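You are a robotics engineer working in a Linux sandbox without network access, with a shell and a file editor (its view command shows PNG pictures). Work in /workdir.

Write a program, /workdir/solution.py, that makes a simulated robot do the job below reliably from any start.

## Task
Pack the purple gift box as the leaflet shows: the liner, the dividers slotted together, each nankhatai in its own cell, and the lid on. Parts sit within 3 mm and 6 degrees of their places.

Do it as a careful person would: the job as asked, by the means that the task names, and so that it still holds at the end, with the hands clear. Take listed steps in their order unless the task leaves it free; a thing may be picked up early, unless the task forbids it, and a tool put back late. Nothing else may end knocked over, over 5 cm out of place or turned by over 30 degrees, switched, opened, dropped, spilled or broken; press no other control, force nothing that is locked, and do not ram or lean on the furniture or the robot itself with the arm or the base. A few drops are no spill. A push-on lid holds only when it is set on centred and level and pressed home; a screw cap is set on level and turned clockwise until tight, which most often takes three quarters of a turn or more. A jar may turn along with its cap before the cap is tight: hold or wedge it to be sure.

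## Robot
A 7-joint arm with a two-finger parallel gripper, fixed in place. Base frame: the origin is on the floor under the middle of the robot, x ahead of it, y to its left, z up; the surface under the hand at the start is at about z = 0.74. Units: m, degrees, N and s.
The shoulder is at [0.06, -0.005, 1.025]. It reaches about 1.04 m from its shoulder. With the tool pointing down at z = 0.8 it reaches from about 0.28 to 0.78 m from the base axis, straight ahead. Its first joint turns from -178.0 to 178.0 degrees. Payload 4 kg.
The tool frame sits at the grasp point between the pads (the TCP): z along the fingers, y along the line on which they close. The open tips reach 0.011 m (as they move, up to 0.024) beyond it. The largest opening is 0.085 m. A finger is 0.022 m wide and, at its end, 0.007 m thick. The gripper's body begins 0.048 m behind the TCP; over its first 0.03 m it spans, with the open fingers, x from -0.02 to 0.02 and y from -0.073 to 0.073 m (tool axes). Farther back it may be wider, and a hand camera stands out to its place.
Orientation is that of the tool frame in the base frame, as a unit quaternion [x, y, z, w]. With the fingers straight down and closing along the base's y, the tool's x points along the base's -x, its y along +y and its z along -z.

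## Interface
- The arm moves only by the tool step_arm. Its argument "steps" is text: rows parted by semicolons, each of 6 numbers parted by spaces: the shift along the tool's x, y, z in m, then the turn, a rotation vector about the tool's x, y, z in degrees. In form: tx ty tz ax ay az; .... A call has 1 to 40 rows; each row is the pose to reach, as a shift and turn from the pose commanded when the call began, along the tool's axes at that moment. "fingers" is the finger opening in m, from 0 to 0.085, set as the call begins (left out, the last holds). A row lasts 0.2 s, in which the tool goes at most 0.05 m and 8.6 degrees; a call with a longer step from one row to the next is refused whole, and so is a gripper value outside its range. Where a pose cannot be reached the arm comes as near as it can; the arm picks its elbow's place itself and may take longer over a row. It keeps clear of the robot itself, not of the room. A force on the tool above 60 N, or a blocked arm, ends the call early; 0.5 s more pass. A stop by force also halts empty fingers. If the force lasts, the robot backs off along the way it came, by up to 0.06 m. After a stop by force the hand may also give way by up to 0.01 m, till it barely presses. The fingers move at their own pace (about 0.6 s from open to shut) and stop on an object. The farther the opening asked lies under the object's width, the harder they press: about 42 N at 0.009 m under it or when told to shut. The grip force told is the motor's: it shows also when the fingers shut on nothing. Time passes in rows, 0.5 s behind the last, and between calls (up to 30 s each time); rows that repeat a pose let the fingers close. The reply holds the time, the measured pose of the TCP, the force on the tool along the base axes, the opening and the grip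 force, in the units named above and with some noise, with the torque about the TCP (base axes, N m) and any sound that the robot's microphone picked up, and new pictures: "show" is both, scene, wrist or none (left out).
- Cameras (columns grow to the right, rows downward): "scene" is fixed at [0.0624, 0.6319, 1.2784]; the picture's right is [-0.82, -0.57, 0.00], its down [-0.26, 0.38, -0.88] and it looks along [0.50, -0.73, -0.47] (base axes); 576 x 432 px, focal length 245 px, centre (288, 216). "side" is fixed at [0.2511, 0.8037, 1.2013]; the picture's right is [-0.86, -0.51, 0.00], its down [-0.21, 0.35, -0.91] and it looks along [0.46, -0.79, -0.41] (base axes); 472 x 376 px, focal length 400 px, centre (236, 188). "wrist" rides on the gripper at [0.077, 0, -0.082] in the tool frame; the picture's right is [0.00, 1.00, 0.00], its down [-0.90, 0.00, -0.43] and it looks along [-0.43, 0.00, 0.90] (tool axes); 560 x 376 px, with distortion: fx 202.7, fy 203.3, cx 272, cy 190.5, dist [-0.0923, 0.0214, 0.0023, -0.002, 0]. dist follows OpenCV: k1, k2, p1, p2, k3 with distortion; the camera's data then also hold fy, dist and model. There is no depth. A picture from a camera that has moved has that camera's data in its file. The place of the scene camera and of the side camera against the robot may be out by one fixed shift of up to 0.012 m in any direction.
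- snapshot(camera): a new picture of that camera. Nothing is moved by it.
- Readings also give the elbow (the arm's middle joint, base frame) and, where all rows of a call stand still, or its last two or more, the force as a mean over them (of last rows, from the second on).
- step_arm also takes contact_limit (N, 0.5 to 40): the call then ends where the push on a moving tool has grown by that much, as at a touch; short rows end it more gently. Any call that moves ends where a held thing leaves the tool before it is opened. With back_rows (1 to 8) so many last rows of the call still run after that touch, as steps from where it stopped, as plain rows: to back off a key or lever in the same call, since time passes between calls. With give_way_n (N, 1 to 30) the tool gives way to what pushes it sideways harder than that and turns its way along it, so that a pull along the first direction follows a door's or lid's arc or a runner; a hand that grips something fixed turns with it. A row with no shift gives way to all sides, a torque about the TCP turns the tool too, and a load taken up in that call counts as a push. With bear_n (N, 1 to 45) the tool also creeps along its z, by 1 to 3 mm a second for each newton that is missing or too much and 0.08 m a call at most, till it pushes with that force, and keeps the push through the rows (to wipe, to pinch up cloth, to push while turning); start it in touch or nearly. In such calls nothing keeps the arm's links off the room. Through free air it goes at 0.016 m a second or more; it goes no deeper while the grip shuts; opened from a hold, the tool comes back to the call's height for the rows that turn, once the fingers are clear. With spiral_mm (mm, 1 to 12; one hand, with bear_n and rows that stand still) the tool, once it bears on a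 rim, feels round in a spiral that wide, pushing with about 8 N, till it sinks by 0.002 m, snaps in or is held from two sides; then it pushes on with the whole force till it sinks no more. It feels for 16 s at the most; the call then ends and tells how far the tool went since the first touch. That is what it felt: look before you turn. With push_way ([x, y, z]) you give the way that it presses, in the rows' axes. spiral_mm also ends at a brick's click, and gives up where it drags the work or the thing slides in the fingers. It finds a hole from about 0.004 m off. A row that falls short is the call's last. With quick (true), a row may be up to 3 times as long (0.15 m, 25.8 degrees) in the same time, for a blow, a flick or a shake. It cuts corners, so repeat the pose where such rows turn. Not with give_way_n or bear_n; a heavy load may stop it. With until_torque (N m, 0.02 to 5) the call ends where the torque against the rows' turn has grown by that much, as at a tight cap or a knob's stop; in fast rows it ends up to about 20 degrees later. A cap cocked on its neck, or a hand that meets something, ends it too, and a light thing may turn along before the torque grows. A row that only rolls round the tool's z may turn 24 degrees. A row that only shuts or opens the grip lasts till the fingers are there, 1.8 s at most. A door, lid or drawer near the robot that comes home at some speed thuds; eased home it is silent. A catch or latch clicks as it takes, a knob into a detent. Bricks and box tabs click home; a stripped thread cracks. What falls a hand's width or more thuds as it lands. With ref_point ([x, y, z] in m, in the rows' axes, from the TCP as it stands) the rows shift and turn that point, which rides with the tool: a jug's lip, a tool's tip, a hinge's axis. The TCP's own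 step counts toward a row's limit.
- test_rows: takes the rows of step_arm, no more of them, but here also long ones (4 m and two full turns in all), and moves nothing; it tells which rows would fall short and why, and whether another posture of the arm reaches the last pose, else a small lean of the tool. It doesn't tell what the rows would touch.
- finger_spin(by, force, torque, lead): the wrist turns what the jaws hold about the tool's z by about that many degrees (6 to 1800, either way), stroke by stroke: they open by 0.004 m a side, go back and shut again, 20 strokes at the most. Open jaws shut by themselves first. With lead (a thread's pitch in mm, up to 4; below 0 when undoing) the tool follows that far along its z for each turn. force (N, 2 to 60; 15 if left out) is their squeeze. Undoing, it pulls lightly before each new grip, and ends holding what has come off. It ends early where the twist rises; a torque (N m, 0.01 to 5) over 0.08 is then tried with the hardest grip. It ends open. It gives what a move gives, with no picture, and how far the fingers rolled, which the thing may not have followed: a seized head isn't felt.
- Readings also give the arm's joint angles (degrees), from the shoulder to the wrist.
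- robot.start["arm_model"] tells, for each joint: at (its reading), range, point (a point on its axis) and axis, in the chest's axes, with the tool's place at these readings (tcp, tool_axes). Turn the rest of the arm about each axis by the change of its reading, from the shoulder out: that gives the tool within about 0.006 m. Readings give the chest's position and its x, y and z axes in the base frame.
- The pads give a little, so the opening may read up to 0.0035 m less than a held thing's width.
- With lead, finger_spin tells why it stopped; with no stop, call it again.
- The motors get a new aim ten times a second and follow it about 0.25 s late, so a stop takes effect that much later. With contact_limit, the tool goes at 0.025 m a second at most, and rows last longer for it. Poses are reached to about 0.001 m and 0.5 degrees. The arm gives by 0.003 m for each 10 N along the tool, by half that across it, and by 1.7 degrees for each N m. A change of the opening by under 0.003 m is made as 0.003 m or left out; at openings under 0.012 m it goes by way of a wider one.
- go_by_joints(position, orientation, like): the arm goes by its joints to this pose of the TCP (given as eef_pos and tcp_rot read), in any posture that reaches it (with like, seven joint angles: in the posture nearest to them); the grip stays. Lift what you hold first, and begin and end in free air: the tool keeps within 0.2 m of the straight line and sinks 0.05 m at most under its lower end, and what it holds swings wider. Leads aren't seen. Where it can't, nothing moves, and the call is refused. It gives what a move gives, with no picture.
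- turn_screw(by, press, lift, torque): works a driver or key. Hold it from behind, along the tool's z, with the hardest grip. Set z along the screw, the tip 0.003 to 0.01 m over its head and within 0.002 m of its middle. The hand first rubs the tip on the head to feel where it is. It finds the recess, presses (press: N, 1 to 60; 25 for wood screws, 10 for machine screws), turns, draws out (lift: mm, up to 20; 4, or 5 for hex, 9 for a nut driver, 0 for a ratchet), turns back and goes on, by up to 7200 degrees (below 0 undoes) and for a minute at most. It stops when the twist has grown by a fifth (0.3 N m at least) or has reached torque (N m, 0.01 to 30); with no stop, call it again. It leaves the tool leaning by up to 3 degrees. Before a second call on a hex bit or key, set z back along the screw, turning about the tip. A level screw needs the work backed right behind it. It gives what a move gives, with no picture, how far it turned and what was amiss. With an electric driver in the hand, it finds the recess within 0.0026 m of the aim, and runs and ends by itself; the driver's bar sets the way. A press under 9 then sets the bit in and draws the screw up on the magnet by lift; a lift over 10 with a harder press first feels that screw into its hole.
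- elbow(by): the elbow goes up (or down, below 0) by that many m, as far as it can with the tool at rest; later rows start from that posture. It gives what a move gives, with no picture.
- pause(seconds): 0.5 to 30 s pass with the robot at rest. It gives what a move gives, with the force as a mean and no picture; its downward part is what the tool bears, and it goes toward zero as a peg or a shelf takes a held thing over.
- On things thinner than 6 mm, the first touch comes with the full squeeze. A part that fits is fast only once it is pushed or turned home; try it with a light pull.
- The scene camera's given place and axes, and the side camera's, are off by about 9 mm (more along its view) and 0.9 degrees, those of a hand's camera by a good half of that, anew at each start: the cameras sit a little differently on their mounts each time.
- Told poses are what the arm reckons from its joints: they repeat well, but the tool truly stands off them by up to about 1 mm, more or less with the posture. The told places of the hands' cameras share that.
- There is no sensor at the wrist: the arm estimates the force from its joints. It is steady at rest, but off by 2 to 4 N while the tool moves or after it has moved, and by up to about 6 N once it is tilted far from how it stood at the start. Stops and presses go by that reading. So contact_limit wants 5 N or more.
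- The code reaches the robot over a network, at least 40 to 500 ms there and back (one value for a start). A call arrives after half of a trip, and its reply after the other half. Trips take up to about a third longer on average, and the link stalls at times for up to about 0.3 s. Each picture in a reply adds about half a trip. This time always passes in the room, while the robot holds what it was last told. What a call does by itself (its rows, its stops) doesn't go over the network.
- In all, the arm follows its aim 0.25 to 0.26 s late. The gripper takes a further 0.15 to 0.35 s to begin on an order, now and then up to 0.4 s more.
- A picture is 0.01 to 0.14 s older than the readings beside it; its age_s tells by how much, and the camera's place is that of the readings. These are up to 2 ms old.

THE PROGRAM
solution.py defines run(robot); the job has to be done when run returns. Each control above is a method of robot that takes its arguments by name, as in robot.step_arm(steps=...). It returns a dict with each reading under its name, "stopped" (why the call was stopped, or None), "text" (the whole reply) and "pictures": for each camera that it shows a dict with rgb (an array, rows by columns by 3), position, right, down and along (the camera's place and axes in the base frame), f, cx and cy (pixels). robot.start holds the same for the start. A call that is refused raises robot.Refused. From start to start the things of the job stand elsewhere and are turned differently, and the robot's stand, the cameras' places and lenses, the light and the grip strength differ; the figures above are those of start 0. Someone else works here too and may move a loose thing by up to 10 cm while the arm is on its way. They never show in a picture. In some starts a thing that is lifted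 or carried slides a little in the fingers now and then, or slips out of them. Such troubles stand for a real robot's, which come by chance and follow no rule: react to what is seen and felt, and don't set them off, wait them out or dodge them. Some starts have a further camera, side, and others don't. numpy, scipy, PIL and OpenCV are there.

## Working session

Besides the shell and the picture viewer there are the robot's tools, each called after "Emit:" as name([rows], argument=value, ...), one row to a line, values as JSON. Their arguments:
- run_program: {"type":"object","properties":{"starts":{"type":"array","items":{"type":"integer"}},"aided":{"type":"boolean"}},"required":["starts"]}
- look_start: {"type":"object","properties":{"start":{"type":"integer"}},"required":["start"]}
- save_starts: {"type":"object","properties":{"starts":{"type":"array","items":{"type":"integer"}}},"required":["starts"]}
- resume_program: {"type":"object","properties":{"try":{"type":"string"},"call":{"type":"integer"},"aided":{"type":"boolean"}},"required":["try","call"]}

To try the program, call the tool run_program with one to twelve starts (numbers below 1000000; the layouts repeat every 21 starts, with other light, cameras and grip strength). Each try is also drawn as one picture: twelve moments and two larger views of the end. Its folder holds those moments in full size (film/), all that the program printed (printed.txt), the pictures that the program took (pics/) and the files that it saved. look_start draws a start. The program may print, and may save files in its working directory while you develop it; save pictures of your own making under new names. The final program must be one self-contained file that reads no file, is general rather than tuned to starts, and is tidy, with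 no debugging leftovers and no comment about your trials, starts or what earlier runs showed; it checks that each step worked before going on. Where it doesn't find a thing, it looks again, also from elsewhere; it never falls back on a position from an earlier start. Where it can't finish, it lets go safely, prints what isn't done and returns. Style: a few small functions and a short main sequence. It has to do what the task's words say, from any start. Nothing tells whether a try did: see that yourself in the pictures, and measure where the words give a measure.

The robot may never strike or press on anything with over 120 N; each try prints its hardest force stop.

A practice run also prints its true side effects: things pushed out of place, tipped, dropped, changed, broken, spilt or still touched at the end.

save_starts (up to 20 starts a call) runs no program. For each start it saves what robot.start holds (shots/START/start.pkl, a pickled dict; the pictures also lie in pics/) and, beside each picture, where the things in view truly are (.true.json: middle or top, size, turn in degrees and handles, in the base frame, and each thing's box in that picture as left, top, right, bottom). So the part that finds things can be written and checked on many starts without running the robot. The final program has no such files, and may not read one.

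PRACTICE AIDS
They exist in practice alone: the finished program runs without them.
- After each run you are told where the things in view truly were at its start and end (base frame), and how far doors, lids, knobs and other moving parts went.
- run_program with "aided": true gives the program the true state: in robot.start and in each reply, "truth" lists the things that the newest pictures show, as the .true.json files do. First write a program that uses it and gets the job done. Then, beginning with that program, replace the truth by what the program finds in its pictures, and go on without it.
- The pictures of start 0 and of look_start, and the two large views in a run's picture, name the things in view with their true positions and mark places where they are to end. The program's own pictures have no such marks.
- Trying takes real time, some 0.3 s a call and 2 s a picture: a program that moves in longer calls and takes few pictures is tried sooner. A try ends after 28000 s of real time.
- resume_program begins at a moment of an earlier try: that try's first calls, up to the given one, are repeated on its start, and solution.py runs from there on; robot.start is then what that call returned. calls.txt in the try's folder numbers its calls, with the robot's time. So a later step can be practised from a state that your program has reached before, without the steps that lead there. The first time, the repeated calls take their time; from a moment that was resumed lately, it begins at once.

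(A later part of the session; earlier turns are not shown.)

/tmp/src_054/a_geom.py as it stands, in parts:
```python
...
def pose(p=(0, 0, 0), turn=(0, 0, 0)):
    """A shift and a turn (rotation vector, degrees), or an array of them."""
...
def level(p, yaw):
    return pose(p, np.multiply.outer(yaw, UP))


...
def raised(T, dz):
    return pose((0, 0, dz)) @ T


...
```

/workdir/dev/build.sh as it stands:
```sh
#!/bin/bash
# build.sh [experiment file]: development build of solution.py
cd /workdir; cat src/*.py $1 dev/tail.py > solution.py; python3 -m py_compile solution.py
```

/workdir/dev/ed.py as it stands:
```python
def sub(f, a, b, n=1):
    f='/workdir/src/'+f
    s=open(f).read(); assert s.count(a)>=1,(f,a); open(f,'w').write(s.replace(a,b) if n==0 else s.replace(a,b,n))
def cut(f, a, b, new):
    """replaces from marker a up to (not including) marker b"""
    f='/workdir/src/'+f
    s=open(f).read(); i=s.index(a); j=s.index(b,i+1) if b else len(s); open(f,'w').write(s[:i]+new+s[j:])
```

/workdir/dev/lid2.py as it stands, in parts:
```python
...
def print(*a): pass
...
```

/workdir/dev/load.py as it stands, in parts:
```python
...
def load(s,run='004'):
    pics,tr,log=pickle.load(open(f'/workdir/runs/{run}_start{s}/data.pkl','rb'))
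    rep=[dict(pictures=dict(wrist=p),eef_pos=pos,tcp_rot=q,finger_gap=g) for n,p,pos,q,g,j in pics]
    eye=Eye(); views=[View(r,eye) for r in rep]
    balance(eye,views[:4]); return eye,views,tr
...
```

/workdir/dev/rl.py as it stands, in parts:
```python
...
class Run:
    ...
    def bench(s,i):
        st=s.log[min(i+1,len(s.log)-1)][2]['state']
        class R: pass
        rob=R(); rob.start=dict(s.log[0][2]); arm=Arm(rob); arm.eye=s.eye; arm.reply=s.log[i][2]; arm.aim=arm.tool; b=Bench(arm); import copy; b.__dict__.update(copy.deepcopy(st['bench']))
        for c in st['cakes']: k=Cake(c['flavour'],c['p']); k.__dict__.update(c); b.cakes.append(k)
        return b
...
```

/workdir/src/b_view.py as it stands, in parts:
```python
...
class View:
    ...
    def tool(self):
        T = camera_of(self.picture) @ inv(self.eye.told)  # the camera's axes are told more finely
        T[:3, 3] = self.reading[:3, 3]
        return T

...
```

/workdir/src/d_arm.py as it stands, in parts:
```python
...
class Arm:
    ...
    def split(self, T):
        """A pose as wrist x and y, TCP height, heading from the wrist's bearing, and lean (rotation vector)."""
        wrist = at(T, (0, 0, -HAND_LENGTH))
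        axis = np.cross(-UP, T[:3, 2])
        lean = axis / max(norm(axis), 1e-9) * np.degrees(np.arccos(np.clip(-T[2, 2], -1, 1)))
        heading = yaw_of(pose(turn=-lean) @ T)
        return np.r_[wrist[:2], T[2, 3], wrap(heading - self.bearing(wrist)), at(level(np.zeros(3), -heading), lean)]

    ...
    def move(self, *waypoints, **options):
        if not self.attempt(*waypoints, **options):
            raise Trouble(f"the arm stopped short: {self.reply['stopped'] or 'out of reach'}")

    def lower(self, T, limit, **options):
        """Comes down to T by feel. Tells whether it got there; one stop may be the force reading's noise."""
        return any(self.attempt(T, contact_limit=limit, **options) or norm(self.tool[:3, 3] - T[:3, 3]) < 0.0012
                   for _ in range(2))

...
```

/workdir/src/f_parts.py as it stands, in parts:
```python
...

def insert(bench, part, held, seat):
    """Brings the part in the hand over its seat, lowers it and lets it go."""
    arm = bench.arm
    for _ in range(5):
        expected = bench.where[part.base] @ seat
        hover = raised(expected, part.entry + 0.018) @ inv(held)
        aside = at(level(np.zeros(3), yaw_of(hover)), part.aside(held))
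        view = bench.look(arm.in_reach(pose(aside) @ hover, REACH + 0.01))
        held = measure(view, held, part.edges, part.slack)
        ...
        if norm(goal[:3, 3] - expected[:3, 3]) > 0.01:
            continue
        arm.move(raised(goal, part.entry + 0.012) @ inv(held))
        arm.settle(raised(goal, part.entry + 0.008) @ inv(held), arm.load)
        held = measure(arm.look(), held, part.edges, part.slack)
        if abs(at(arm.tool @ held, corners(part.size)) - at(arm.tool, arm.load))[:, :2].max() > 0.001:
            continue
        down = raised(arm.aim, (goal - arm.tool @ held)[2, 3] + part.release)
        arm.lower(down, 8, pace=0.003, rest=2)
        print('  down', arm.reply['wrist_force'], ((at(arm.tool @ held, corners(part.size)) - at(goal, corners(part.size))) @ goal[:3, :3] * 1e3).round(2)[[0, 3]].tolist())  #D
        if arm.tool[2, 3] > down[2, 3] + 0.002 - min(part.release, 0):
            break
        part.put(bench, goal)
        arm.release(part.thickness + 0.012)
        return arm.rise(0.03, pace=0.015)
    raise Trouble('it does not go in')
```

View /workdir/v/a.png

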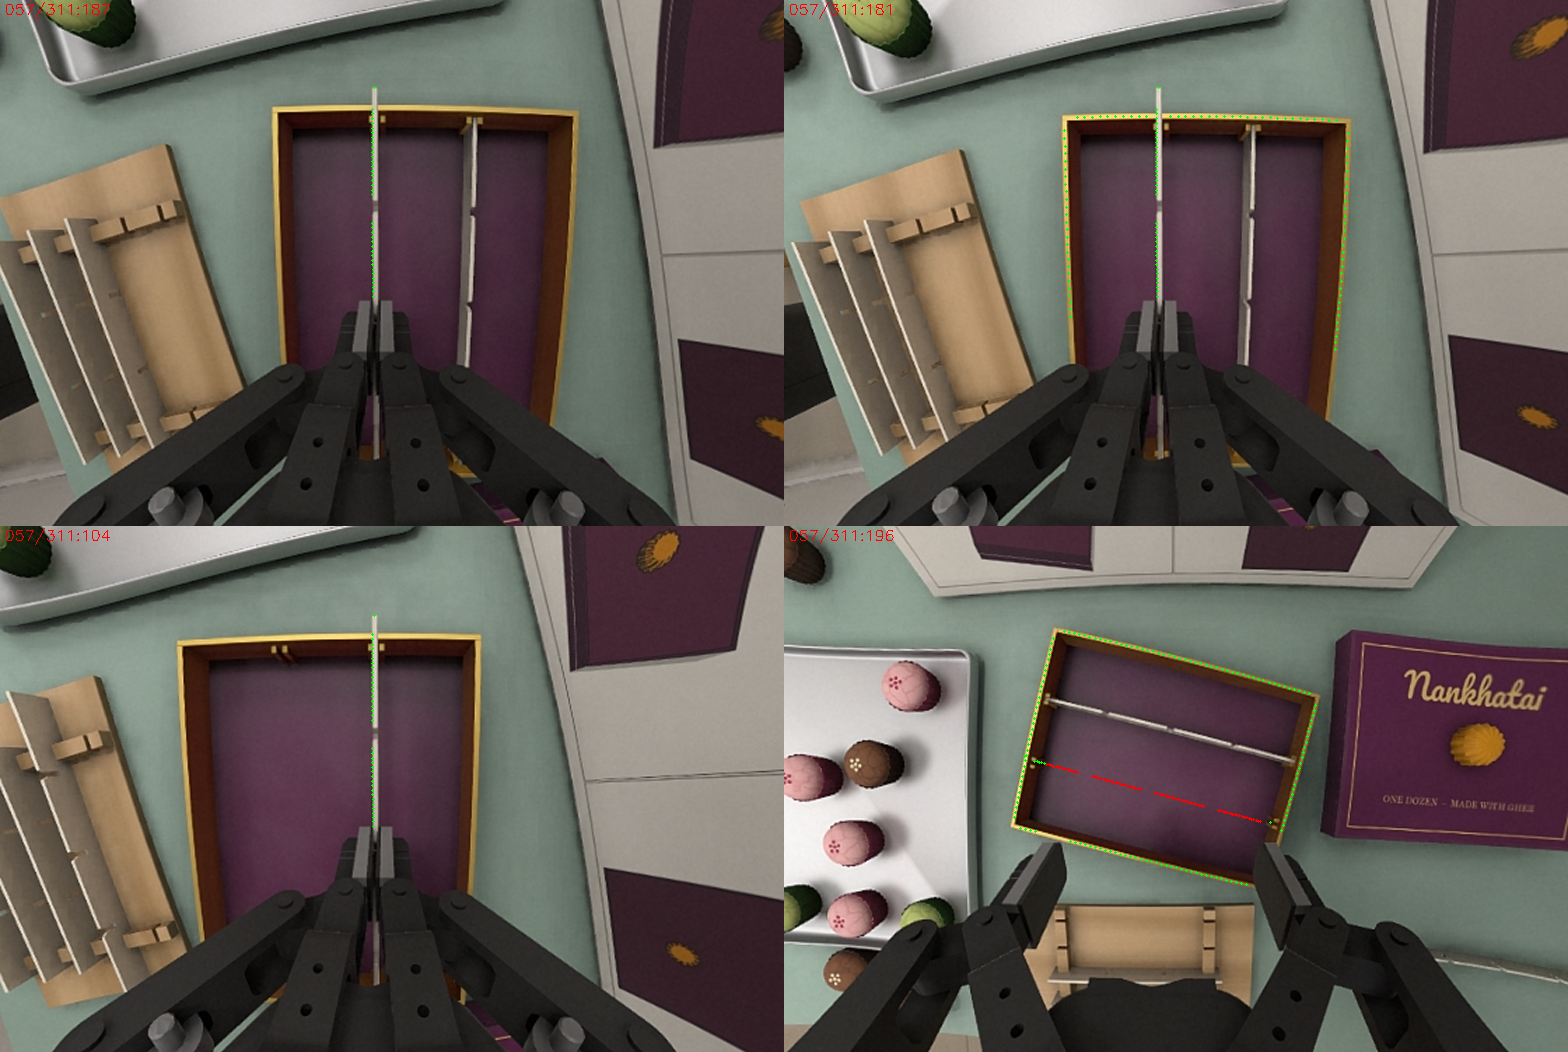

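```bash
cd /workdir; cat > /tmp/j.py <<'E'
import glob,re,numpy as np,pickle,collections
cnt=collections.Counter()
for d in sorted(glob.glob('/workdir/runs/0*')):
    n=int(d.split('/')[-1][:3])
    if n<30: continue
    try: L=open(d+'/notes.txt').read().splitlines()
    except: continue
    cur=None; log=None
    for l in L:
        if '==' in l: cur=l.split('== ')[1]; k=0
        m=re.search(r'take (.*) \d\.\d\d \[.*\] \[(.*)\] ',l)
        if m: z=float(m[2].split()[2]); k+=1
        if '  down ' in l and 'nankhatai' not in cur:
            v=[float(x) for x in re.findall(r'-?\d+\.\d*',l.split('down')[1])]
            src='' if 'divider' not in cur else 'rack' if z>0.7435 else 'table'
            jam=v[5]>3
            cnt[cur,src,jam]+=1
            if jam:
                log=log or pickle.load(open(d+'/log.pkl','rb')); i=int(l[1:l.index(']')])
                print(d[14:],i,cur,src,k,v[3:],log[i][2]['ft_torque'],log[i-2][2]['ft_torque'])
for k in sorted(cnt): print(k,cnt[k])
E
python3 /tmp/j.py
```

```text
031_start130 21 liner  1 [-0.56, 0.21, 5.13, -0.44, 0.06, 5.07] [0.09, -0.13, 0.07] [0.25, -0.05, 0.04]
031_start135 22 liner  1 [-0.31, 0.61, 4.9, 0.08, 0.08, 4.03] [0.15, 0.08, 0.12] [0.09, 0.09, 0.07]
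031_start137 24 liner  1 [0.38, 0.27, 5.27, 0.36, 0.3, 4.75] [0.03, -0.31, 0.11] [0.05, -0.19, -0.06]
031_start140 22 liner  1 [-0.2, -0.58, 4.24, -0.45, -0.26, 4.63] [-0.09, -0.04, -0.04] [0.06, 0.28, -0.18]
031_start144 23 liner  1 [-0.22, -0.08, 5.79, -0.35, 0.09, 5.39] [0.1, 0.17, 0.05] [0.15, -0.13, 0.2]
031_start144 252 short divider table 2 [-1.0, 0.76, 5.88, -1.02, 0.79, 3.52] [0.07, -0.05, 0.14] [-0.09, 0.14, 0.1]
032_start129 66 liner  4 [-0.03, 0.39, 4.01, -0.27, 0.72, 4.7] [0.04, -0.18, 0.0] [0.1, -0.04, -0.06]
032_start133 62 liner  4 [-0.27, 0.21, 4.92, -0.08, -0.04, 5.68] [-0.05, 0.27, 0.2] [-0.09, 0.0, 0.11]
033_start147 26 liner  1 [-0.09, 0.21, 4.26, -0.04, 0.14, 4.43] [0.12, 0.02, -0.09] [-0.02, -0.08, -0.14]
033_start148 22 liner  1 [-0.26, -0.1, 5.56, -0.16, -0.22, 4.53] [-0.07, -0.17, 0.14] [0.03, 0.03, -0.11]
033_start149 22 liner  1 [0.7, -0.36, 4.21, 0.5, -0.09, 4.3] [0.32, 0.34, -0.1] [-0.02, 0.08, -0.01]
033_start150 24 liner  1 [-0.61, 0.07, 5.17, -0.63, 0.09, 4.43] [0.19, -0.15, 0.04] [-0.16, -0.12, -0.06]
033_start151 27 liner  1 [-0.35, 0.09, 5.21, -0.25, -0.04, 3.64] [-0.21, 0.09, -0.16] [0.04, 0.11, 0.07]
033_start151 42 long divider rack 1 [0.02, -0.65, 10.85, 0.01, -0.27, 11.93] [-0.05, 0.07, 0.09] [-0.21, 0.03, 0.16]
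033_start152 26 liner  1 [0.38, -0.25, 5.11, -0.04, 0.31, 4.0] [0.2, 0.09, 0.17] [0.12, 0.16, 0.04]
033_start153 23 liner  1 [-0.73, 0.38, 4.77, -0.53, 0.12, 4.59] [0.07, 0.17, 0.04] [0.07, -0.25, 0.01]
033_start154 22 liner  1 [0.27, -0.3, 4.27, 0.12, -0.11, 4.79] [0.03, -0.02, 0.18] [0.19, 0.23, 0.03]
033_start154 51 long divider rack 1 [-1.15, 0.47, 9.53, -1.16, -0.31, 7.01] [-0.08, -0.13, 0.16] [-0.14, -0.04, 0.1]
033_start155 25 liner  1 [-0.34, 0.39, 5.63, -0.02, -0.04, 4.22] [-0.02, 0.1, 0.11] [0.21, 0.17, 0.05]
033_start156 27 liner  1 [0.16, 0.14, 4.83, 0.15, 0.14, 4.28] [-0.04, -0.03, 0.04] [-0.09, -0.02, -0.08]
033_start157 21 liner  1 [-0.35, -0.84, 5.39, -0.3, -0.9, 5.42] [-0.06, -0.34, 0.01] [-0.06, -0.29, -0.09]
033_start158 27 liner  1 [0.12, 0.47, 4.11, 0.07, 0.53, 5.18] [0.05, 0.18, -0.08] [0.03, 0.0, -0.14]
035_start159 24 liner  1 [-0.07, 0.69, 5.9, -0.03, 0.64, 5.71] [-0.05, 0.13, -0.03] [0.07, 0.08, 0.04]
035_start160 27 liner  1 [0.19, -0.11, 4.47, -0.06, 0.21, 5.4] [-0.2, -0.28, 0.26] [-0.02, -0.02, 0.01]
035_start161 21 liner  1 [0.38, 0.15, 4.7, 0.84, -0.46, 4.53] [-0.22, -0.26, -0.06] [-0.07, -0.17, -0.03]
035_start162 22 liner  1 [-0.56, -0.08, 4.48, -0.56, -0.09, 4.92] [-0.01, 0.35, -0.08] [-0.17, 0.37, -0.13]
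035_start163 21 liner  1 [-0.23, 0.63, 4.49, 0.01, 0.31, 5.05] [-0.04, 0.05, 0.18] [0.0, 0.03, 0.0]
035_start164 23 liner  1 [-0.08, -0.46, 5.51, -0.26, -0.22, 5.13] [0.2, 0.07, 0.04] [0.18, -0.02, 0.06]
035_start165 21 liner  1 [-0.03, 0.13, 4.77, -0.09, 0.21, 4.39] [-0.04, 0.17, 0.26] [-0.17, 0.12, -0.05]
035_start166 23 liner  1 [-0.45, -0.14, 5.3, -0.37, -0.25, 4.06] [-0.23, 0.28, 0.23] [-0.01, 0.33, -0.07]
041_start169 21 liner  1 [0.01, -0.17, 5.21, 0.01, -0.17, 5.17] [-0.26, 0.26, 0.23] [-0.32, 0.33, 0.18]
041_start169 56 long divider rack 1 [0.02, 0.79, 12.62, 0.02, 0.67, 11.14] [-0.29, 0.27, 0.03] [-0.1, 0.06, 0.13]
041_start170 21 liner  1 [-1.04, -0.09, 5.23, -0.92, -0.25, 5.3] [-0.19, -0.02, 0.11] [-0.1, -0.37, 0.12]
041_start171 35 liner  1 [0.25, -0.32, 5.52, -0.06, 0.08, 4.94] [0.23, 0.39, -0.03] [0.24, 0.1, -0.03]
041_start172 23 liner  1 [-0.18, -0.12, 5.44, -0.4, 0.17, 5.51] [-0.01, -0.04, 0.21] [-0.36, -0.06, 0.27]
041_start173 24 liner  1 [0.02, -0.28, 4.64, -0.09, -0.13, 4.91] [0.11, 0.07, 0.13] [0.12, -0.01, 0.03]
041_start174 21 liner  1 [0.07, -0.11, 5.11, 0.21, -0.29, 4.78] [-0.13, 0.18, 0.07] [0.22, 0.18, 0.1]
041_start174 52 long divider rack 1 [0.53, -0.76, 11.5, 0.52, 0.14, 11.91] [-0.05, 0.4, -0.03] [-0.12, 0.2, 0.02]
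041_start174 79 long divider table 2 [-0.61, -0.13, 11.94, -0.61, -0.25, 11.69] [-0.04, 0.44, 0.13] [-0.18, 0.23, 0.01]
041_start175 24 liner  1 [0.16, -0.25, 4.47, 0.16, -0.24, 4.87] [-0.14, 0.11, 0.04] [0.07, -0.22, 0.16]
041_start176 24 liner  1 [-0.15, -0.39, 4.4, -0.53, 0.11, 4.16] [0.02, 0.15, -0.07] [-0.14, 0.04, 0.06]
041_start177 25 liner  1 [0.26, -0.07, 5.87, 0.48, -0.36, 4.93] [-0.37, 0.15, -0.05] [-0.41, -0.21, -0.13]
042_start168 22 liner  1 [0.14, -0.31, 5.5, 0.26, -0.47, 5.09] [0.28, 0.13, 0.24] [0.37, 0.13, 0.29]
042_start174 23 liner  1 [-0.23, 0.25, 4.99, 0.09, -0.17, 5.14] [-0.04, 0.11, 0.22] [-0.17, 0.08, 0.01]
042_start178 25 liner  1 [0.04, -0.02, 4.81, -0.08, 0.13, 4.78] [0.07, 0.05, 0.06] [-0.06, 0.21, 0.18]
042_start179 22 liner  1 [-0.25, -0.76, 5.2, -0.32, -0.68, 4.77] [-0.21, 0.16, 0.11] [-0.15, 0.07, 0.07]
042_start180 21 liner  1 [-0.44, -0.03, 4.66, -0.21, -0.35, 5.11] [0.16, 0.04, -0.09] [0.2, -0.02, -0.05]
042_start181 23 liner  1 [-0.03, -0.66, 6.03, -0.36, -0.23, 5.14] [0.15, 0.34, -0.13] [0.26, 0.05, -0.01]
042_start182 27 liner  1 [-0.22, -0.12, 4.38, -0.27, -0.06, 4.65] [0.14, 0.16, 0.27] [0.04, 0.11, 0.08]
042_start183 21 liner  1 [0.27, -0.0, 4.26, -0.12, 0.51, 4.93] [-0.16, 0.04, 0.27] [-0.07, 0.06, 0.13]
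042_start184 28 liner  1 [0.38, 0.03, 4.54, 0.1, 0.4, 5.43] [0.28, -0.52, 0.15] [0.0, -0.7, 0.24]
042_start185 22 liner  1 [0.03, -0.16, 5.54, 0.17, -0.35, 4.76] [-0.01, -0.02, 0.08] [-0.08, -0.15, 0.18]
042_start186 21 liner  1 [-0.82, 1.19, 4.74, -0.04, 0.15, 4.61] [-0.12, 0.33, 0.11] [-0.16, 0.26, 0.05]
042_start187 29 liner  1 [-0.88, 0.3, 4.97, -0.55, -0.14, 4.77] [0.14, 0.22, 0.17] [0.21, 0.23, 0.02]
043_start189 29 liner  2 [0.06, 0.42, 4.86, 0.12, 0.34, 5.42] [-0.42, 0.32, 0.07] [-0.23, 0.21, 0.24]
043_start190 27 liner  1 [-0.52, 0.38, 5.33, -0.45, 0.29, 4.89] [-0.02, 0.13, 0.23] [0.0, -0.27, 0.26]
043_start191 24 liner  1 [-0.18, 0.09, 4.63, 0.12, -0.32, 5.61] [-0.1, 0.22, 0.06] [0.16, 0.3, -0.02]
043_start191 84 long divider rack 1 [0.33, -0.78, 11.49, 0.33, -0.59, 12.46] [0.06, 0.64, 0.08] [0.14, 0.32, 0.1]
043_start192 22 liner  1 [-0.41, 0.34, 4.5, -0.54, 0.51, 5.31] [-0.17, -0.01, 0.24] [-0.12, -0.35, 0.22]
043_start193 24 liner  1 [0.39, -0.39, 4.76, 0.04, 0.06, 4.32] [-0.23, -0.11, 0.24] [-0.21, -0.16, 0.22]
043_start193 56 long divider rack 1 [0.18, -0.64, 11.45, 0.17, -0.68, 12.56] [-0.23, -0.32, 0.18] [-0.22, -0.32, 0.26]
043_start194 24 liner  1 [-0.43, 0.21, 5.29, -0.26, -0.01, 4.29] [0.17, -0.04, 0.11] [0.28, -0.32, 0.04]
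043_start195 22 liner  1 [0.55, -0.31, 4.45, 0.25, 0.09, 4.84] [0.27, -0.23, 0.12] [0.11, -0.27, 0.15]
043_start195 38 long divider rack 1 [0.05, 0.66, 4.19, 0.04, 0.51, 2.29] [0.26, -0.04, -0.06] [0.06, 0.0, 0.05]
043_start196 23 liner  1 [-0.37, -0.26, 5.0, -0.54, -0.03, 4.98] [-0.12, 0.14, 0.06] [0.08, 0.1, 0.04]
043_start196 86 short divider rack 1 [-1.02, -0.17, 12.17, -1.01, -0.64, 11.83] [0.04, 0.19, 0.16] [0.24, -0.02, -0.07]
043_start197 21 liner  1 [-0.24, 0.38, 5.46, -0.29, 0.44, 4.82] [-0.09, -0.12, 0.06] [0.11, -0.32, 0.19]
043_start198 29 liner  1 [-0.3, 0.18, 5.28, 0.03, -0.25, 4.85] [0.08, 0.14, 0.1] [-0.03, 0.3, -0.03]
043_start199 27 liner  1 [0.61, 0.17, 3.97, 0.46, 0.37, 4.78] [-0.03, 0.35, -0.05] [-0.03, 0.11, 0.04]
043_start200 23 liner  1 [-0.16, -0.2, 4.82, 0.06, -0.49, 4.71] [0.73, 0.09, 0.13] [0.48, 0.04, 0.19]
052_start191 22 liner  1 [-0.1, 0.04, 3.98, 0.08, -0.2, 4.74] [-0.05, 0.19, 0.02] [-0.11, 0.28, -0.02]
052_start191 38 long divider rack 1 [0.3, -0.76, 11.03, 0.29, -0.95, 12.19] [0.17, 0.43, 0.06] [0.03, 0.33, 0.05]
052_start192 21 liner  1 [-0.33, 0.08, 4.95, -0.03, -0.33, 4.31] [-0.28, -0.19, 0.1] [-0.01, -0.21, 0.12]
052_start196 27 liner  1 [0.09, 0.39, 5.49, 0.18, 0.26, 4.89] [0.19, 0.24, -0.09] [0.31, 0.05, -0.1]
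052_start317 25 liner  1 [-0.35, 0.27, 5.05, -0.16, 0.02, 5.28] [0.37, 0.36, 0.01] [0.09, -0.22, -0.12]
052_start346 22 liner  1 [0.14, -0.01, 5.63, -0.27, 0.53, 5.48] [0.17, -0.12, 0.1] [0.24, -0.01, -0.11]
052_start352 25 liner  1 [-0.34, 0.46, 4.42, -0.28, 0.37, 5.57] [-0.19, 0.3, -0.16] [-0.01, -0.14, 0.05]
052_start353 21 liner  1 [-0.39, 0.35, 4.65, -0.51, 0.51, 6.0] [-0.15, -0.32, 0.2] [-0.31, -0.5, 0.12]
052_start392 24 liner  1 [-0.52, 0.67, 4.13, -0.41, 0.53, 5.57] [-0.45, -0.19, 0.22] [-0.24, -0.35, 0.28]
052_start399 26 liner  1 [-0.18, 0.19, 5.08, -0.09, 0.06, 5.89] [-0.25, -0.1, 0.02] [-0.02, -0.07, -0.02]
052_start422 24 liner  1 [-0.28, -0.66, 3.86, -0.27, -0.66, 4.82] [0.12, -0.25, 0.09] [-0.2, -0.13, 0.01]
052_start422 70 long divider table 2 [-0.17, 0.56, 11.99, -0.17, 0.54, 11.25] [-0.02, 0.04, -0.1] [0.3, -0.08, -0.02]
052_start422 108 long divider rack 1 [0.6, -0.44, 11.79, 0.59, 0.16, 12.91] [0.09, -0.23, -0.09] [-0.01, -0.08, -0.11]
052_start454 23 liner  1 [-0.2, 0.79, 4.63, -0.0, 0.52, 5.41] [-0.2, -0.29, 0.12] [-0.03, -0.34, 0.18]
053_start201 119 liner  8 [0.08, 0.26, 4.71, 0.27, 0.0, 4.32] [0.1, 0.18, 0.08] [0.29, 0.16, 0.14]
053_start202 122 liner  8 [0.1, 0.05, 5.14, -0.05, 0.24, 5.76] [0.06, 0.31, 0.04] [0.06, 0.29, 0.02]
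053_start203 115 liner  8 [0.0, -0.04, 4.84, -0.2, 0.23, 5.1] [0.09, -0.52, 0.44] [-0.09, -0.26, 0.32]
053_start204 117 liner  8 [0.43, -0.07, 4.46, -0.0, 0.5, 4.2] [0.15, 0.24, -0.09] [-0.1, 0.23, -0.1]
053_start205 114 liner  8 [-0.25, 0.22, 5.31, -0.12, 0.04, 4.78] [0.16, -0.05, 0.16] [0.18, -0.04, -0.02]
053_start206 117 liner  8 [-0.27, 0.04, 4.79, -0.49, 0.33, 4.92] [0.0, -0.09, 0.04] [0.13, -0.13, 0.15]
053_start207 118 liner  8 [0.18, 0.31, 5.77, 0.33, 0.11, 4.99] [0.16, 0.39, 0.11] [0.25, 0.1, 0.19]
053_start208 113 liner  8 [-0.52, 0.03, 4.74, -0.56, 0.08, 5.44] [0.04, -0.11, 0.04] [0.14, -0.23, 0.31]
054_start323 23 liner  1 [-0.73, 0.29, 5.57, -0.71, 0.26, 5.03] [0.05, 0.44, 0.0] [0.06, 0.11, -0.11]
054_start323 398 lid  5 [-0.07, -0.06, 13.09, 0.06, -0.23, 12.95] [0.16, 0.36, 0.15] [-0.09, 0.22, 0.08]
054_start326 22 liner  1 [0.11, -0.23, 4.79, 0.18, -0.32, 5.5] [-0.26, -0.22, 0.05] [-0.23, 0.19, 0.01]
054_start332 26 liner  1 [-0.23, 0.41, 4.46, 0.01, 0.09, 4.31] [0.17, 0.23, 0.17] [-0.05, 0.3, 0.03]
054_start339 30 liner  2 [-0.24, -0.11, 5.05, 0.2, -0.7, 4.54] [0.01, -0.15, -0.03] [0.18, -0.19, 0.01]
054_start343 22 liner  1 [-0.27, -0.15, 4.23, 0.05, -0.58, 4.92] [0.19, 0.19, -0.2] [0.07, 0.14, -0.28]
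054_start350 24 liner  1 [0.15, -0.46, 4.71, -0.14, -0.08, 4.91] [0.25, 0.11, 0.23] [0.21, 0.07, 0.13]
054_start350 42 long divider rack 1 [-0.88, -0.94, 5.33, -0.9, -0.25, 3.2] [-0.11, -0.21, 0.29] [0.11, -0.23, 0.2]
054_start351 23 liner  1 [0.24, 0.57, 4.41, 0.27, 0.52, 5.0] [0.26, 0.01, -0.07] [0.08, 0.09, -0.02]
054_start413 24 liner  1 [-0.39, -0.17, 4.51, -0.23, -0.38, 5.4] [0.15, 0.05, 0.21] [0.11, -0.18, 0.12]
054_start431 27 liner  1 [-0.76, 0.28, 4.68, -0.2, -0.46, 5.01] [-0.01, -0.01, 0.07] [-0.22, -0.17, 0.05]
054_start446 22 liner  1 [-0.3, -0.3, 5.33, -0.56, 0.05, 5.17] [-0.06, -0.11, -0.03] [0.02, 0.09, -0.08]
054_start452 25 liner  1 [0.44, 0.21, 5.32, 0.11, 0.64, 4.6] [0.36, 0.15, 0.24] [0.23, -0.07, 0.12]
054_start467 22 liner  1 [-0.22, -0.34, 5.3, -0.17, -0.41, 5.3] [0.31, 0.03, -0.21] [0.51, 0.17, -0.34]
055_start0 26 liner  1 [-0.01, 0.23, 4.82, -0.29, 0.59, 4.11] [0.27, 0.13, -0.19] [0.25, 0.28, -0.28]
055_start164 23 liner  1 [0.11, 0.57, 4.88, 0.49, 0.06, 5.38] [0.0, 0.09, 0.0] [0.08, -0.13, -0.01]
055_start326 21 liner  1 [0.15, -0.15, 5.37, 0.04, -0.0, 5.37] [-0.28, -0.07, 0.13] [-0.5, 0.09, 0.06]
055_start351 21 liner  1 [-0.35, -0.13, 5.11, -0.19, -0.35, 5.26] [0.08, -0.05, 0.04] [0.1, -0.08, 0.09]
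056_start0 25 liner  1 [-0.31, 0.09, 5.12, 0.15, -0.52, 5.29] [0.42, 0.4, -0.23] [0.12, 0.19, -0.28]
056_start164 28 liner  1 [0.28, -0.1, 3.85, -0.05, 0.33, 4.55] [0.0, 0.2, 0.04] [0.23, 0.0, -0.12]
056_start351 21 liner  1 [0.08, 0.16, 5.91, -0.14, 0.45, 4.66] [0.13, -0.15, 0.13] [0.02, 0.06, 0.1]
057_start301 23 liner  1 [-0.08, -0.09, 5.42, -0.3, 0.19, 4.64] [-0.13, 0.38, 0.11] [0.22, 0.43, 0.21]
057_start303 23 liner  1 [0.19, 0.24, 4.8, 0.5, -0.17, 4.5] [0.1, -0.03, 0.01] [0.01, -0.02, -0.07]
057_start305 27 liner  1 [-0.0, 0.27, 4.43, 0.05, 0.19, 5.12] [0.05, -0.01, 0.11] [-0.08, -0.1, 0.11]
057_start308 25 liner  1 [0.61, 0.14, 5.15, 0.9, -0.24, 5.29] [-0.13, 0.38, -0.12] [0.06, 0.3, -0.14]
057_start308 136 long divider table 2 [-0.62, -0.47, 11.89, -0.62, -0.27, 11.86] [-0.06, 0.29, -0.33] [-0.23, 0.43, -0.34]
057_start308 208 long divider table 2 [0.44, 0.15, 12.35, 0.44, 0.14, 12.18] [0.06, 0.2, -0.15] [-0.05, 0.31, -0.25]
057_start311 26 liner  1 [0.64, -0.21, 5.44, 0.39, 0.12, 4.38] [0.18, -0.12, 0.15] [0.07, -0.19, 0.11]
057_start311 189 long divider table 2 [-0.61, -0.46, 12.42, -0.61, -0.29, 11.47] [0.04, -0.08, 0.13] [-0.18, -0.04, 0.13]
057_start311 211 long divider table 3 [-0.54, 0.03, 11.81, -0.53, -0.39, 11.89] [-0.2, 0.09, 0.01] [-0.05, -0.11, 0.0]
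057_start313 51 liner  1 [0.32, -0.36, 4.23, -0.02, 0.09, 4.74] [0.02, 0.16, 0.2] [-0.04, 0.13, 0.18]
('lid', '', False) 86
('lid', '', True) 1
('liner', '', True) 104
('long divider', 'rack', False) 148
('long divider', 'rack', True) 10
('long divider', 'table', False) 39
('long divider', 'table', True) 6
('short divider', 'rack', False) 235
('short divider', 'rack', True) 1
('short divider', 'table', False) 41
('short divider', 'table', True) 1
```

```bash
cd /workdir; python3 - <<'E'
exec(open('/workdir/dev/ed.py').read())
sub('f_parts.py','''        arm.lower(down, 8, pace=0.003, rest=2)
        print('  down',''','''        seated = feel_in(arm, down, goal[:3, 1], 0.002 - min(part.release, 0))
        print('  down',''')
sub('f_parts.py','''        if arm.tool[2, 3] > down[2, 3] + 0.002 - min(part.release, 0):
            break
''','''        if not seated:
            break
''')
sub('f_parts.py','''def insert(bench, part, held, seat):''','''def feel_in(arm, down, across, short):
    """Lowers the tool to `down`, and a little to either side if that is blocked.
    Tells whether it fell short by less than `short`."""
    def lowered(T):
        arm.lower(T, 8, pace=0.003, rest=2)
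        print('   feel', (arm.tool - down)[:3, 3] @ across * 1e3, (arm.tool - down)[2, 3] * 1e3)  #D
        return arm.tool[2, 3] < T[2, 3] + short

    if lowered(down):
        return True
    drift, height = (arm.tool - down)[:3, 3] @ across, (arm.tool - down)[2, 3] + 0.004
    for shift in np.copysign(0.001, drift) * np.array((-1, 1)):
        T = pose(shift * across) @ down
        arm.move(raised(arm.aim, 0.004), raised(T, height), pace=0.004)
        if lowered(T):
            return True
    return False


def insert(bench, part, held, seat):''')
E
cat > dev/e16.py <<'E'
_insert = insert
def insert(bench, part, held, seat):
    if isinstance(part, Divider):
        rng = np.random.default_rng(int(abs(bench.arm.tool[0, 3] * 1e6)))
        y = rng.choice([-1, 1]) * rng.uniform(0.0007, 0.0012); yaw = rng.normal() * 0.15
        print('BIAS', '%.2f %.2f' % (y * 1e3, yaw))
        seat = seat @ level((0, y, 0), yaw)
    return _insert(bench, part, held, seat)
_steps = leaflet_steps
def leaflet_steps(): return _steps()[:6]
E
dev/build.sh dev/e16.py
```

```text
(no output)
```

Emit:
run_program(starts=[311,308,302,304,306,307])

```text
start 311: the program ran to its end; ended at 244 s after 107 calls; force stops 0; side effects: none; picture: runs/058_start311/film.png
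truly, at the start (base frame, m): gift box middle [0.638, 0.032, 0.748], turned -101.0 degrees; gold liner middle [0.471, -0.233, 0.752], turned -98.0 degrees; long divider middle [0.502, 0.052, 0.755], turned -87.0 degrees; long divider middle [0.476, 0.05, 0.755], turned -87.0 degrees; short divider middle [0.45, 0.049, 0.755], turned -87.0 degrees; short divider middle [0.424, 0.047, 0.755], turned -87.0 degrees; short divider middle [0.398, 0.045, 0.755], turned -87.0 degrees; pistachio nankhatai middle [0.484, 0.38, 0.758], turned -90.0 degrees; pistachio nankhatai middle [0.56, 0.535, 0.754], turned -81.0 degrees; pistachio nankhatai middle [0.484, 0.491, 0.754], turned 120.0 degrees; pistachio nankhatai middle [0.483, 0.24, 0.758], turned -174.0 degrees; rose nankhatai middle [0.484, 0.31, 0.758], turned -90.0 degrees; rose nankhatai middle [0.552, 0.31, 0.758], turned -90.0 degrees; rose nankhatai middle [0.609, 0.351, 0.758], turned -4.0 degrees; rose nankhatai middle [0.691, 0.251, 0.758], turned -179.0 degrees; cocoa nankhatai middle [0.393, 0.251, 0.754], turned -115.0 degrees
truly, at the end (base frame, m): gift box middle [0.639, 0.032, 0.748], turned -101.0 degrees; gold liner middle [0.639, 0.032, 0.756], turned -101.0 degrees; long divider middle [0.665, 0.028, 0.753], turned -101.0 degrees; long divider middle [0.614, 0.038, 0.753], turned -101.0 degrees; short divider middle [0.639, 0.033, 0.753], turned 169.0 degrees; short divider middle [0.63, -0.018, 0.753], turned 169.0 degrees; short divider middle [0.649, 0.085, 0.753], turned 169.0 degrees; pistachio nankhatai middle [0.484, 0.38, 0.758], turned -90.0 degrees; pistachio nankhatai middle [0.56, 0.535, 0.754], turned -81.0 degrees; pistachio nankhatai middle [0.484, 0.491, 0.754], turned 120.0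 degrees; pistachio nankhatai middle [0.483, 0.24, 0.758], turned -174.0 degrees; rose nankhatai middle [0.484, 0.31, 0.758], turned -90.0 degrees; rose nankhatai middle [0.552, 0.31, 0.758], turned -90.0 degrees; rose nankhatai middle [0.609, 0.351, 0.758], turned -4.0 degrees; rose nankhatai middle [0.691, 0.251, 0.758], turned -179.0 degrees; cocoa nankhatai middle [0.393, 0.251, 0.754], turned -115.0 degrees

start 308: the program ran to its end; ended at 229 s after 108 calls; force stops 0; side effects: none; picture: runs/058_start308/film.png
truly, at the start (base frame, m): gift box middle [0.767, -0.005, 0.748], turned -47.0 degrees; gold liner middle [0.854, -0.344, 0.752], turned -47.0 degrees; long divider middle [0.694, -0.12, 0.755], turned -46.0 degrees; long divider middle [0.675, -0.139, 0.755], turned -46.0 degrees; short divider middle [0.656, -0.157, 0.755], turned -46.0 degrees; short divider middle [0.638, -0.175, 0.755], turned -46.0 degrees; short divider middle [0.619, -0.193, 0.755], turned -46.0 degrees; pistachio nankhatai middle [0.396, 0.231, 0.754], turned 119.0 degrees; pistachio nankhatai middle [0.489, -0.057, 0.754], turned 75.0 degrees; pistachio nankhatai middle [0.398, 0.025, 0.754], turned -158.0 degrees; pistachio nankhatai middle [0.537, 0.252, 0.758], turned -31.0 degrees; rose nankhatai middle [0.426, 0.122, 0.758], turned 75.0 degrees; rose nankhatai middle [0.525, 0.115, 0.758], turned -45.0 degrees; rose nankhatai middle [0.352, 0.167, 0.754], turned -74.0 degrees; rose nankhatai middle [0.621, 0.211, 0.758], turned -45.0 degrees; cocoa nankhatai middle [0.549, 0.03, 0.758], turned -122.0 degrees
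truly, at the end (base frame, m): gift box middle [0.767, -0.005, 0.748], turned -47.0 degrees; gold liner middle [0.767, -0.006, 0.756], turned -47.0 degrees; long divider middle [0.786, 0.011, 0.753], turned -47.0 degrees; long divider middle [0.748, -0.024, 0.753], turned -47.0 degrees; short divider middle [0.767, -0.006, 0.753], turned 43.0 degrees; short divider middle [0.803, -0.045, 0.753], turned 43.0 degrees; short divider middle [0.732, 0.032, 0.753], turned 43.0 degrees; pistachio nankhatai middle [0.396, 0.231, 0.754], turned 119.0 degrees; pistachio nankhatai middle [0.489, -0.057, 0.754], turned 75.0 degrees; pistachio nankhatai middle [0.398, 0.025, 0.754], turned -158.0 degrees; pistachio nankhatai middle [0.537, 0.252, 0.758], turned -31.0 degrees; rose nankhatai middle [0.426, 0.122, 0.758], turned 75.0 degrees; rose nankhatai middle [0.525, 0.115, 0.758], turned -45.0 degrees; rose nankhatai middle [0.352, 0.167, 0.754], turned -74.0 degrees; rose nankhatai middle [0.621, 0.211, 0.758], turned -45.0 degrees; cocoa nankhatai middle [0.549, 0.03, 0.758], turned -122.0 degrees

start 302: the program ran to its end; ended at 219 s after 104 calls; force stops 0; side effects: none; picture: runs/058_start302/film.png
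truly, at the start (base frame, m): gift box middle [0.691, -0.154, 0.748], turned -83.0 degrees; gold liner middle [0.513, -0.448, 0.752], turned -87.0 degrees; long divider middle [0.552, -0.144, 0.755], turned -87.0 degrees; long divider middle [0.526, -0.145, 0.755], turned -87.0 degrees; short divider middle [0.501, -0.147, 0.755], turned -87.0 degrees; short divider middle [0.475, -0.148, 0.755], turned -87.0 degrees; short divider middle [0.449, -0.15, 0.755], turned -87.0 degrees; pistachio nankhatai middle [0.534, 0.18, 0.758], turned -90.0 degrees; pistachio nankhatai middle [0.618, 0.323, 0.754], turned 177.0 degrees; pistachio nankhatai middle [0.555, 0.032, 0.758], turned -40.0 degrees; pistachio nankhatai middle [0.738, 0.18, 0.758], turned -90.0 degrees; rose nankhatai middle [0.448, 0.012, 0.754], turned -72.0 degrees; rose nankhatai middle [0.602, 0.11, 0.758], turned -90.0 degrees; rose nankhatai middle [0.908, 0.255, 0.754], turned 3.0 degrees; rose nankhatai middle [0.669, 0.186, 0.758], turned 51.0 degrees; cocoa nankhatai middle [0.54, 0.29, 0.754], turned -19.0 degrees
truly, at the end (base frame, m): gift box middle [0.691, -0.154, 0.748], turned -83.0 degrees; gold liner middle [0.692, -0.153, 0.756], turned -83.0 degrees; long divider middle [0.718, -0.151, 0.753], turned -83.0 degrees; long divider middle [0.666, -0.157, 0.753], turned -83.0 degrees; short divider middle [0.692, -0.154, 0.753], turned 7.0 degrees; short divider middle [0.698, -0.205, 0.753], turned 7.0 degrees; short divider middle [0.686, -0.102, 0.753], turned 7.0 degrees; pistachio nankhatai middle [0.534, 0.18, 0.758], turned -90.0 degrees; pistachio nankhatai middle [0.618, 0.323, 0.754], turned 177.0 degrees; pistachio nankhatai middle [0.555, 0.032, 0.758], turned -40.0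 degrees; pistachio nankhatai middle [0.738, 0.18, 0.758], turned -90.0 degrees; rose nankhatai middle [0.448, 0.012, 0.754], turned -72.0 degrees; rose nankhatai middle [0.602, 0.11, 0.758], turned -90.0 degrees; rose nankhatai middle [0.908, 0.255, 0.754], turned 3.0 degrees; rose nankhatai middle [0.669, 0.186, 0.758], turned 51.0 degrees; cocoa nankhatai middle [0.54, 0.29, 0.754], turned -19.0 degrees

start 304: the program ran to its end; ended at 401 s after 158 calls; force stops 0; side effects: none; picture: runs/058_start304/film.png
truly, at the start (base frame, m): gift box middle [0.706, -0.083, 0.748], turned -89.0 degrees; gold liner middle [0.52, -0.361, 0.752], turned -90.0 degrees; long divider middle [0.553, -0.081, 0.755], turned -91.0 degrees; long divider middle [0.527, -0.081, 0.755], turned -91.0 degrees; short divider middle [0.501, -0.08, 0.755], turned -91.0 degrees; short divider middle [0.475, -0.08, 0.755], turned -91.0 degrees; short divider middle [0.449, -0.079, 0.755], turned -91.0 degrees; pistachio nankhatai middle [0.534, 0.23, 0.758], turned -90.0 degrees; pistachio nankhatai middle [0.602, 0.23, 0.758], turned -90.0 degrees; pistachio nankhatai middle [0.67, 0.23, 0.758], turned -90.0 degrees; pistachio nankhatai middle [0.738, 0.23, 0.758], turned -90.0 degrees; rose nankhatai middle [0.528, 0.122, 0.758], turned -102.0 degrees; rose nankhatai middle [0.602, 0.16, 0.758], turned -90.0 degrees; rose nankhatai middle [0.447, 0.264, 0.754], turned -133.0 degrees; rose nankhatai middle [0.737, 0.101, 0.758], turned -43.0 degrees; cocoa nankhatai middle [0.595, 0.394, 0.754], turned -98.0 degrees
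truly, at the end (base frame, m): gift box middle [0.704, -0.084, 0.748], turned -88.0 degrees; gold liner middle [0.703, -0.083, 0.756], turned -88.0 degrees; long divider middle [0.729, -0.082, 0.753], turned -88.0 degrees; long divider middle [0.677, -0.084, 0.753], turned -88.0 degrees; short divider middle [0.703, -0.082, 0.753], turned 2.0 degrees; short divider middle [0.704, -0.134, 0.753], turned 2.0 degrees; short divider middle [0.701, -0.031, 0.753], turned 2.0 degrees; pistachio nankhatai middle [0.534, 0.23, 0.758], turned -90.0 degrees; pistachio nankhatai middle [0.602, 0.23, 0.758], turned -90.0 degrees; pistachio nankhatai middle [0.67, 0.23, 0.758], turned -90.0 degrees; pistachio nankhatai middle [0.738, 0.23, 0.758], turned -90.0 degrees; rose nankhatai middle [0.528, 0.122, 0.758], turned -102.0 degrees; rose nankhatai middle [0.602, 0.16, 0.758], turned -90.0 degrees; rose nankhatai middle [0.447, 0.264, 0.754], turned -133.0 degrees; rose nankhatai middle [0.737, 0.101, 0.758], turned -43.0 degrees; cocoa nankhatai middle [0.595, 0.394, 0.754], turned -98.0 degrees

start 306: the program ran to its end; ended at 235 s after 118 calls; force stops 0; side effects: none; picture: runs/058_start306/film.png
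truly, at the start (base frame, m): gift box middle [0.716, 0.051, 0.748], turned -37.0 degrees; gold liner middle [0.777, -0.269, 0.752], turned -47.0 degrees; long divider middle [0.604, -0.03, 0.755], turned -45.0 degrees; long divider middle [0.585, -0.048, 0.755], turned -45.0 degrees; short divider middle [0.567, -0.066, 0.755], turned -45.0 degrees; short divider middle [0.549, -0.085, 0.755], turned -45.0 degrees; short divider middle [0.53, -0.103, 0.755], turned -45.0 degrees; pistachio nankhatai middle [0.309, 0.111, 0.754], turned -108.0 degrees; pistachio nankhatai middle [0.586, 0.536, 0.754], turned -36.0 degrees; pistachio nankhatai middle [0.26, 0.195, 0.754], turned 138.0 degrees; pistachio nankhatai middle [0.506, 0.32, 0.758], turned 43.0 degrees; rose nankhatai middle [0.361, 0.066, 0.754], turned 131.0 degrees; rose nankhatai middle [0.454, 0.185, 0.758], turned -45.0 degrees; rose nankhatai middle [0.379, 0.143, 0.758], turned -128.0 degrees; rose nankhatai middle [0.55, 0.281, 0.758], turned -45.0 degrees; cocoa nankhatai middle [0.455, 0.088, 0.758], turned -45.0 degrees
truly, at the end (base frame, m): gift box middle [0.716, 0.052, 0.748], turned -37.0 degrees; gold liner middle [0.715, 0.052, 0.756], turned -37.0 degrees; long divider middle [0.731, 0.073, 0.753], turned -37.0 degrees; long divider middle [0.7, 0.031, 0.753], turned -37.0 degrees; short divider middle [0.715, 0.053, 0.753], turned 53.0 degrees; short divider middle [0.757, 0.021, 0.753], turned 53.0 degrees; short divider middle [0.673, 0.083, 0.753], turned 53.0 degrees; pistachio nankhatai middle [0.309, 0.111, 0.754], turned -108.0 degrees; pistachio nankhatai middle [0.586, 0.536, 0.754], turned -36.0 degrees; pistachio nankhatai middle [0.26, 0.195, 0.754], turned 138.0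 degrees; pistachio nankhatai middle [0.506, 0.32, 0.758], turned 43.0 degrees; rose nankhatai middle [0.361, 0.066, 0.754], turned 131.0 degrees; rose nankhatai middle [0.454, 0.185, 0.758], turned -45.0 degrees; rose nankhatai middle [0.379, 0.143, 0.758], turned -128.0 degrees; rose nankhatai middle [0.55, 0.281, 0.758], turned -45.0 degrees; cocoa nankhatai middle [0.455, 0.088, 0.758], turned -45.0 degrees

start 307: the program ran to its end; ended at 218 s after 108 calls; force stops 0; side effects: none; picture: runs/058_start307/film.png
truly, at the start (base frame, m): gift box middle [0.686, 0.068, 0.748], turned -50.0 degrees; gold liner middle [0.762, -0.251, 0.752], turned -36.0 degrees; long divider middle [0.604, -0.03, 0.755], turned -45.0 degrees; long divider middle [0.585, -0.048, 0.755], turned -45.0 degrees; short divider middle [0.567, -0.066, 0.755], turned -45.0 degrees; short divider middle [0.549, -0.085, 0.755], turned -45.0 degrees; short divider middle [0.53, -0.103, 0.755], turned -45.0 degrees; pistachio nankhatai middle [0.6, 0.25, 0.758], turned -126.0 degrees; pistachio nankhatai middle [0.598, 0.473, 0.754], turned -22.0 degrees; pistachio nankhatai middle [0.554, 0.178, 0.758], turned 31.0 degrees; pistachio nankhatai middle [0.47, 0.31, 0.758], turned -150.0 degrees; rose nankhatai middle [0.259, 0.338, 0.754], turned -156.0 degrees; rose nankhatai middle [0.454, 0.185, 0.758], turned -45.0 degrees; rose nankhatai middle [0.502, 0.233, 0.758], turned -45.0 degrees; rose nankhatai middle [0.558, 0.401, 0.754], turned 151.0 degrees; cocoa nankhatai middle [0.301, 0.262, 0.754], turned 35.0 degrees
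truly, at the end (base frame, m): gift box middle [0.685, 0.067, 0.748], turned -50.0 degrees; gold liner middle [0.685, 0.068, 0.756], turned -50.0 degrees; long divider middle [0.706, 0.084, 0.753], turned -50.0 degrees; long divider middle [0.666, 0.05, 0.753], turned -50.0 degrees; short divider middle [0.685, 0.067, 0.753], turned 40.0 degrees; short divider middle [0.719, 0.027, 0.753], turned 40.0 degrees; short divider middle [0.653, 0.107, 0.753], turned 40.0 degrees; pistachio nankhatai middle [0.6, 0.25, 0.758], turned -126.0 degrees; pistachio nankhatai middle [0.598, 0.473, 0.754], turned -22.0 degrees; pistachio nankhatai middle [0.554, 0.178, 0.758], turned 31.0 degrees; pistachio nankhatai middle [0.47, 0.31, 0.758], turned -150.0 degrees; rose nankhatai middle [0.259, 0.338, 0.754], turned -156.0 degrees; rose nankhatai middle [0.454, 0.185, 0.758], turned -45.0 degrees; rose nankhatai middle [0.502, 0.233, 0.758], turned -45.0 degrees; rose nankhatai middle [0.558, 0.401, 0.754], turned 151.0 degrees; cocoa nankhatai middle [0.301, 0.262, 0.754], turned 35.0 degrees
```

```bash
cd /workdir; cat > /tmp/f.py <<'E'
import glob,re,sys
for d in sorted(glob.glob('/workdir/runs/%s*'%sys.argv[1])):
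    print('##',d[14:],end='')
    for l in open(d+'/notes.txt'):
        if '==' in l: print('\n',l.split('== ')[1][:6].strip(),end=' ')
        if 'BIAS' in l: print('B',l.split('BIAS')[1].strip(),end=' | ')
        if ' feel ' in l: v=l.split('feel')[1].split(); print('(%.1f %.1f)'%(float(v[0]),float(v[1])),end=' ')
        if 'TROUBLE' in l: print('T:',l.split(':')[1].strip(),end=' ')
        if 'placed' in l: print('P',l.split('placed')[1].strip(),end=' ')
    print()
E
python3 /tmp/f.py 058
```

```text
## 058_start302
 liner (-0.1 -0.3) 
 long d B -0.72 0.07 | (0.0 -0.4) P 1.00 [0.557 0.262 1.74 ] 
 long d B -0.80 -0.00 | (0.1 0.0) P 1.00 [0.093 0.228 1.011] 
 short B -0.96 -0.01 | (-0.1 0.2) P 1.00 [0.611 0.87  0.179] 
 short B -0.71 -0.13 | (0.2 -0.2) P 1.00 [0.257 0.614 0.336] 
 short B 0.99 -0.14 | (-0.1 -0.0) P 1.00 [0.192 0.342 0.651] 
## 058_start304
 liner (-0.3 0.1) 
 long d B 0.97 0.30 | (0.3 -0.1) P 1.00 [0.316 0.266 0.963] 
 long d B 1.13 -0.16 | (-0.2 -0.1) P 0.50 [0.759 6.215 0.383] B 1.11 -0.02 | T: it slipped out of the fingers P 0.04 [3.511 6.414 0.664] B -0.92 0.15 | (0.1 0.7) P 1.00 [0.16  0.101 0.184] 
 short B -0.95 0.23 | (-0.0 -0.3) P 1.00 [0.477 1.298 0.308] 
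 short B -0.93 0.00 | (-0.1 0.0) P 1.00 [0.159 0.898 0.203] 
 short B -0.73 0.07 | (-0.1 -0.2) P 1.00 [0.117 0.733 0.116] 
## 058_start306
 liner (0.6 -0.5) 
 long d B -0.85 0.47 | (0.2 -0.2) P 1.00 [0.715 0.552 1.247] 
 long d B -1.16 0.24 | (-0.1 -0.5) P 1.00 [0.344 0.104 0.955] 
 short B -0.72 0.13 | (-0.3 0.2) P 0.54 [0.563 0.214 0.768] 
 short B -0.73 -0.37 | (0.1 -0.4) P 1.00 [0.561 0.634 0.341] 
 short B 0.78 0.01 | (0.0 -0.1) P 1.00 [0.158 0.265 0.484] 
## 058_start307
 liner (0.3 -0.4) 
 long d B 0.88 -0.16 | (-0.0 -0.3) P 1.00 [0.1   0.105 0.534] 
 long d B -1.11 0.17 | (-0.4 -0.1) P 1.00 [0.196 0.32  1.164] 
 short B 0.87 -0.12 | (-0.1 -0.0) P 1.00 [0.246 0.826 0.335] 
 short B 1.09 0.11 | (-0.2 -0.1) P 1.00 [0.349 1.256 0.427] 
 short B 1.09 -0.33 | (0.3 0.4) P 1.00 [0.967 0.716 1.006] 
## 058_start308
 liner (0.2 -0.3) 
 long d B 0.90 -0.09 | (0.1 -0.5) P 1.00 [0.364 0.182 0.953] 
 long d B -0.72 -0.00 | (-0.0 0.4) P 1.00 [0.08  0.265 1.29 ] 
 short B -1.08 -0.09 | (0.1 -0.0) P 1.00 [0.549 0.58  0.078] 
 short B 1.11 -0.04 | (0.3 -0.3) P 1.00 [1.146 0.796 0.695] 
 short B 0.92 0.05 | (0.5 0.0) P 1.00 [0.56  0.656 0.909] 
## 058_start311
 liner (0.5 0.3) 
 long d B -1.09 0.09 | (-0.1 -0.0) P 1.00 [0.413 0.178 1.191] 
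 long d B 0.70 0.04 | (-0.2 0.0) P 1.00 [0.273 0.287 0.579] 
 short B -1.19 -0.20 | (0.7 -0.2) P 1.00 [0.263 0.511 0.661] 
 short B -0.90 0.04 | (0.3 0.4) P 1.00 [0.273 0.503 0.956] 
 short B 1.04 0.05 | (0.5 -0.2) P 1.00 [0.018 1.462 0.108] 
```

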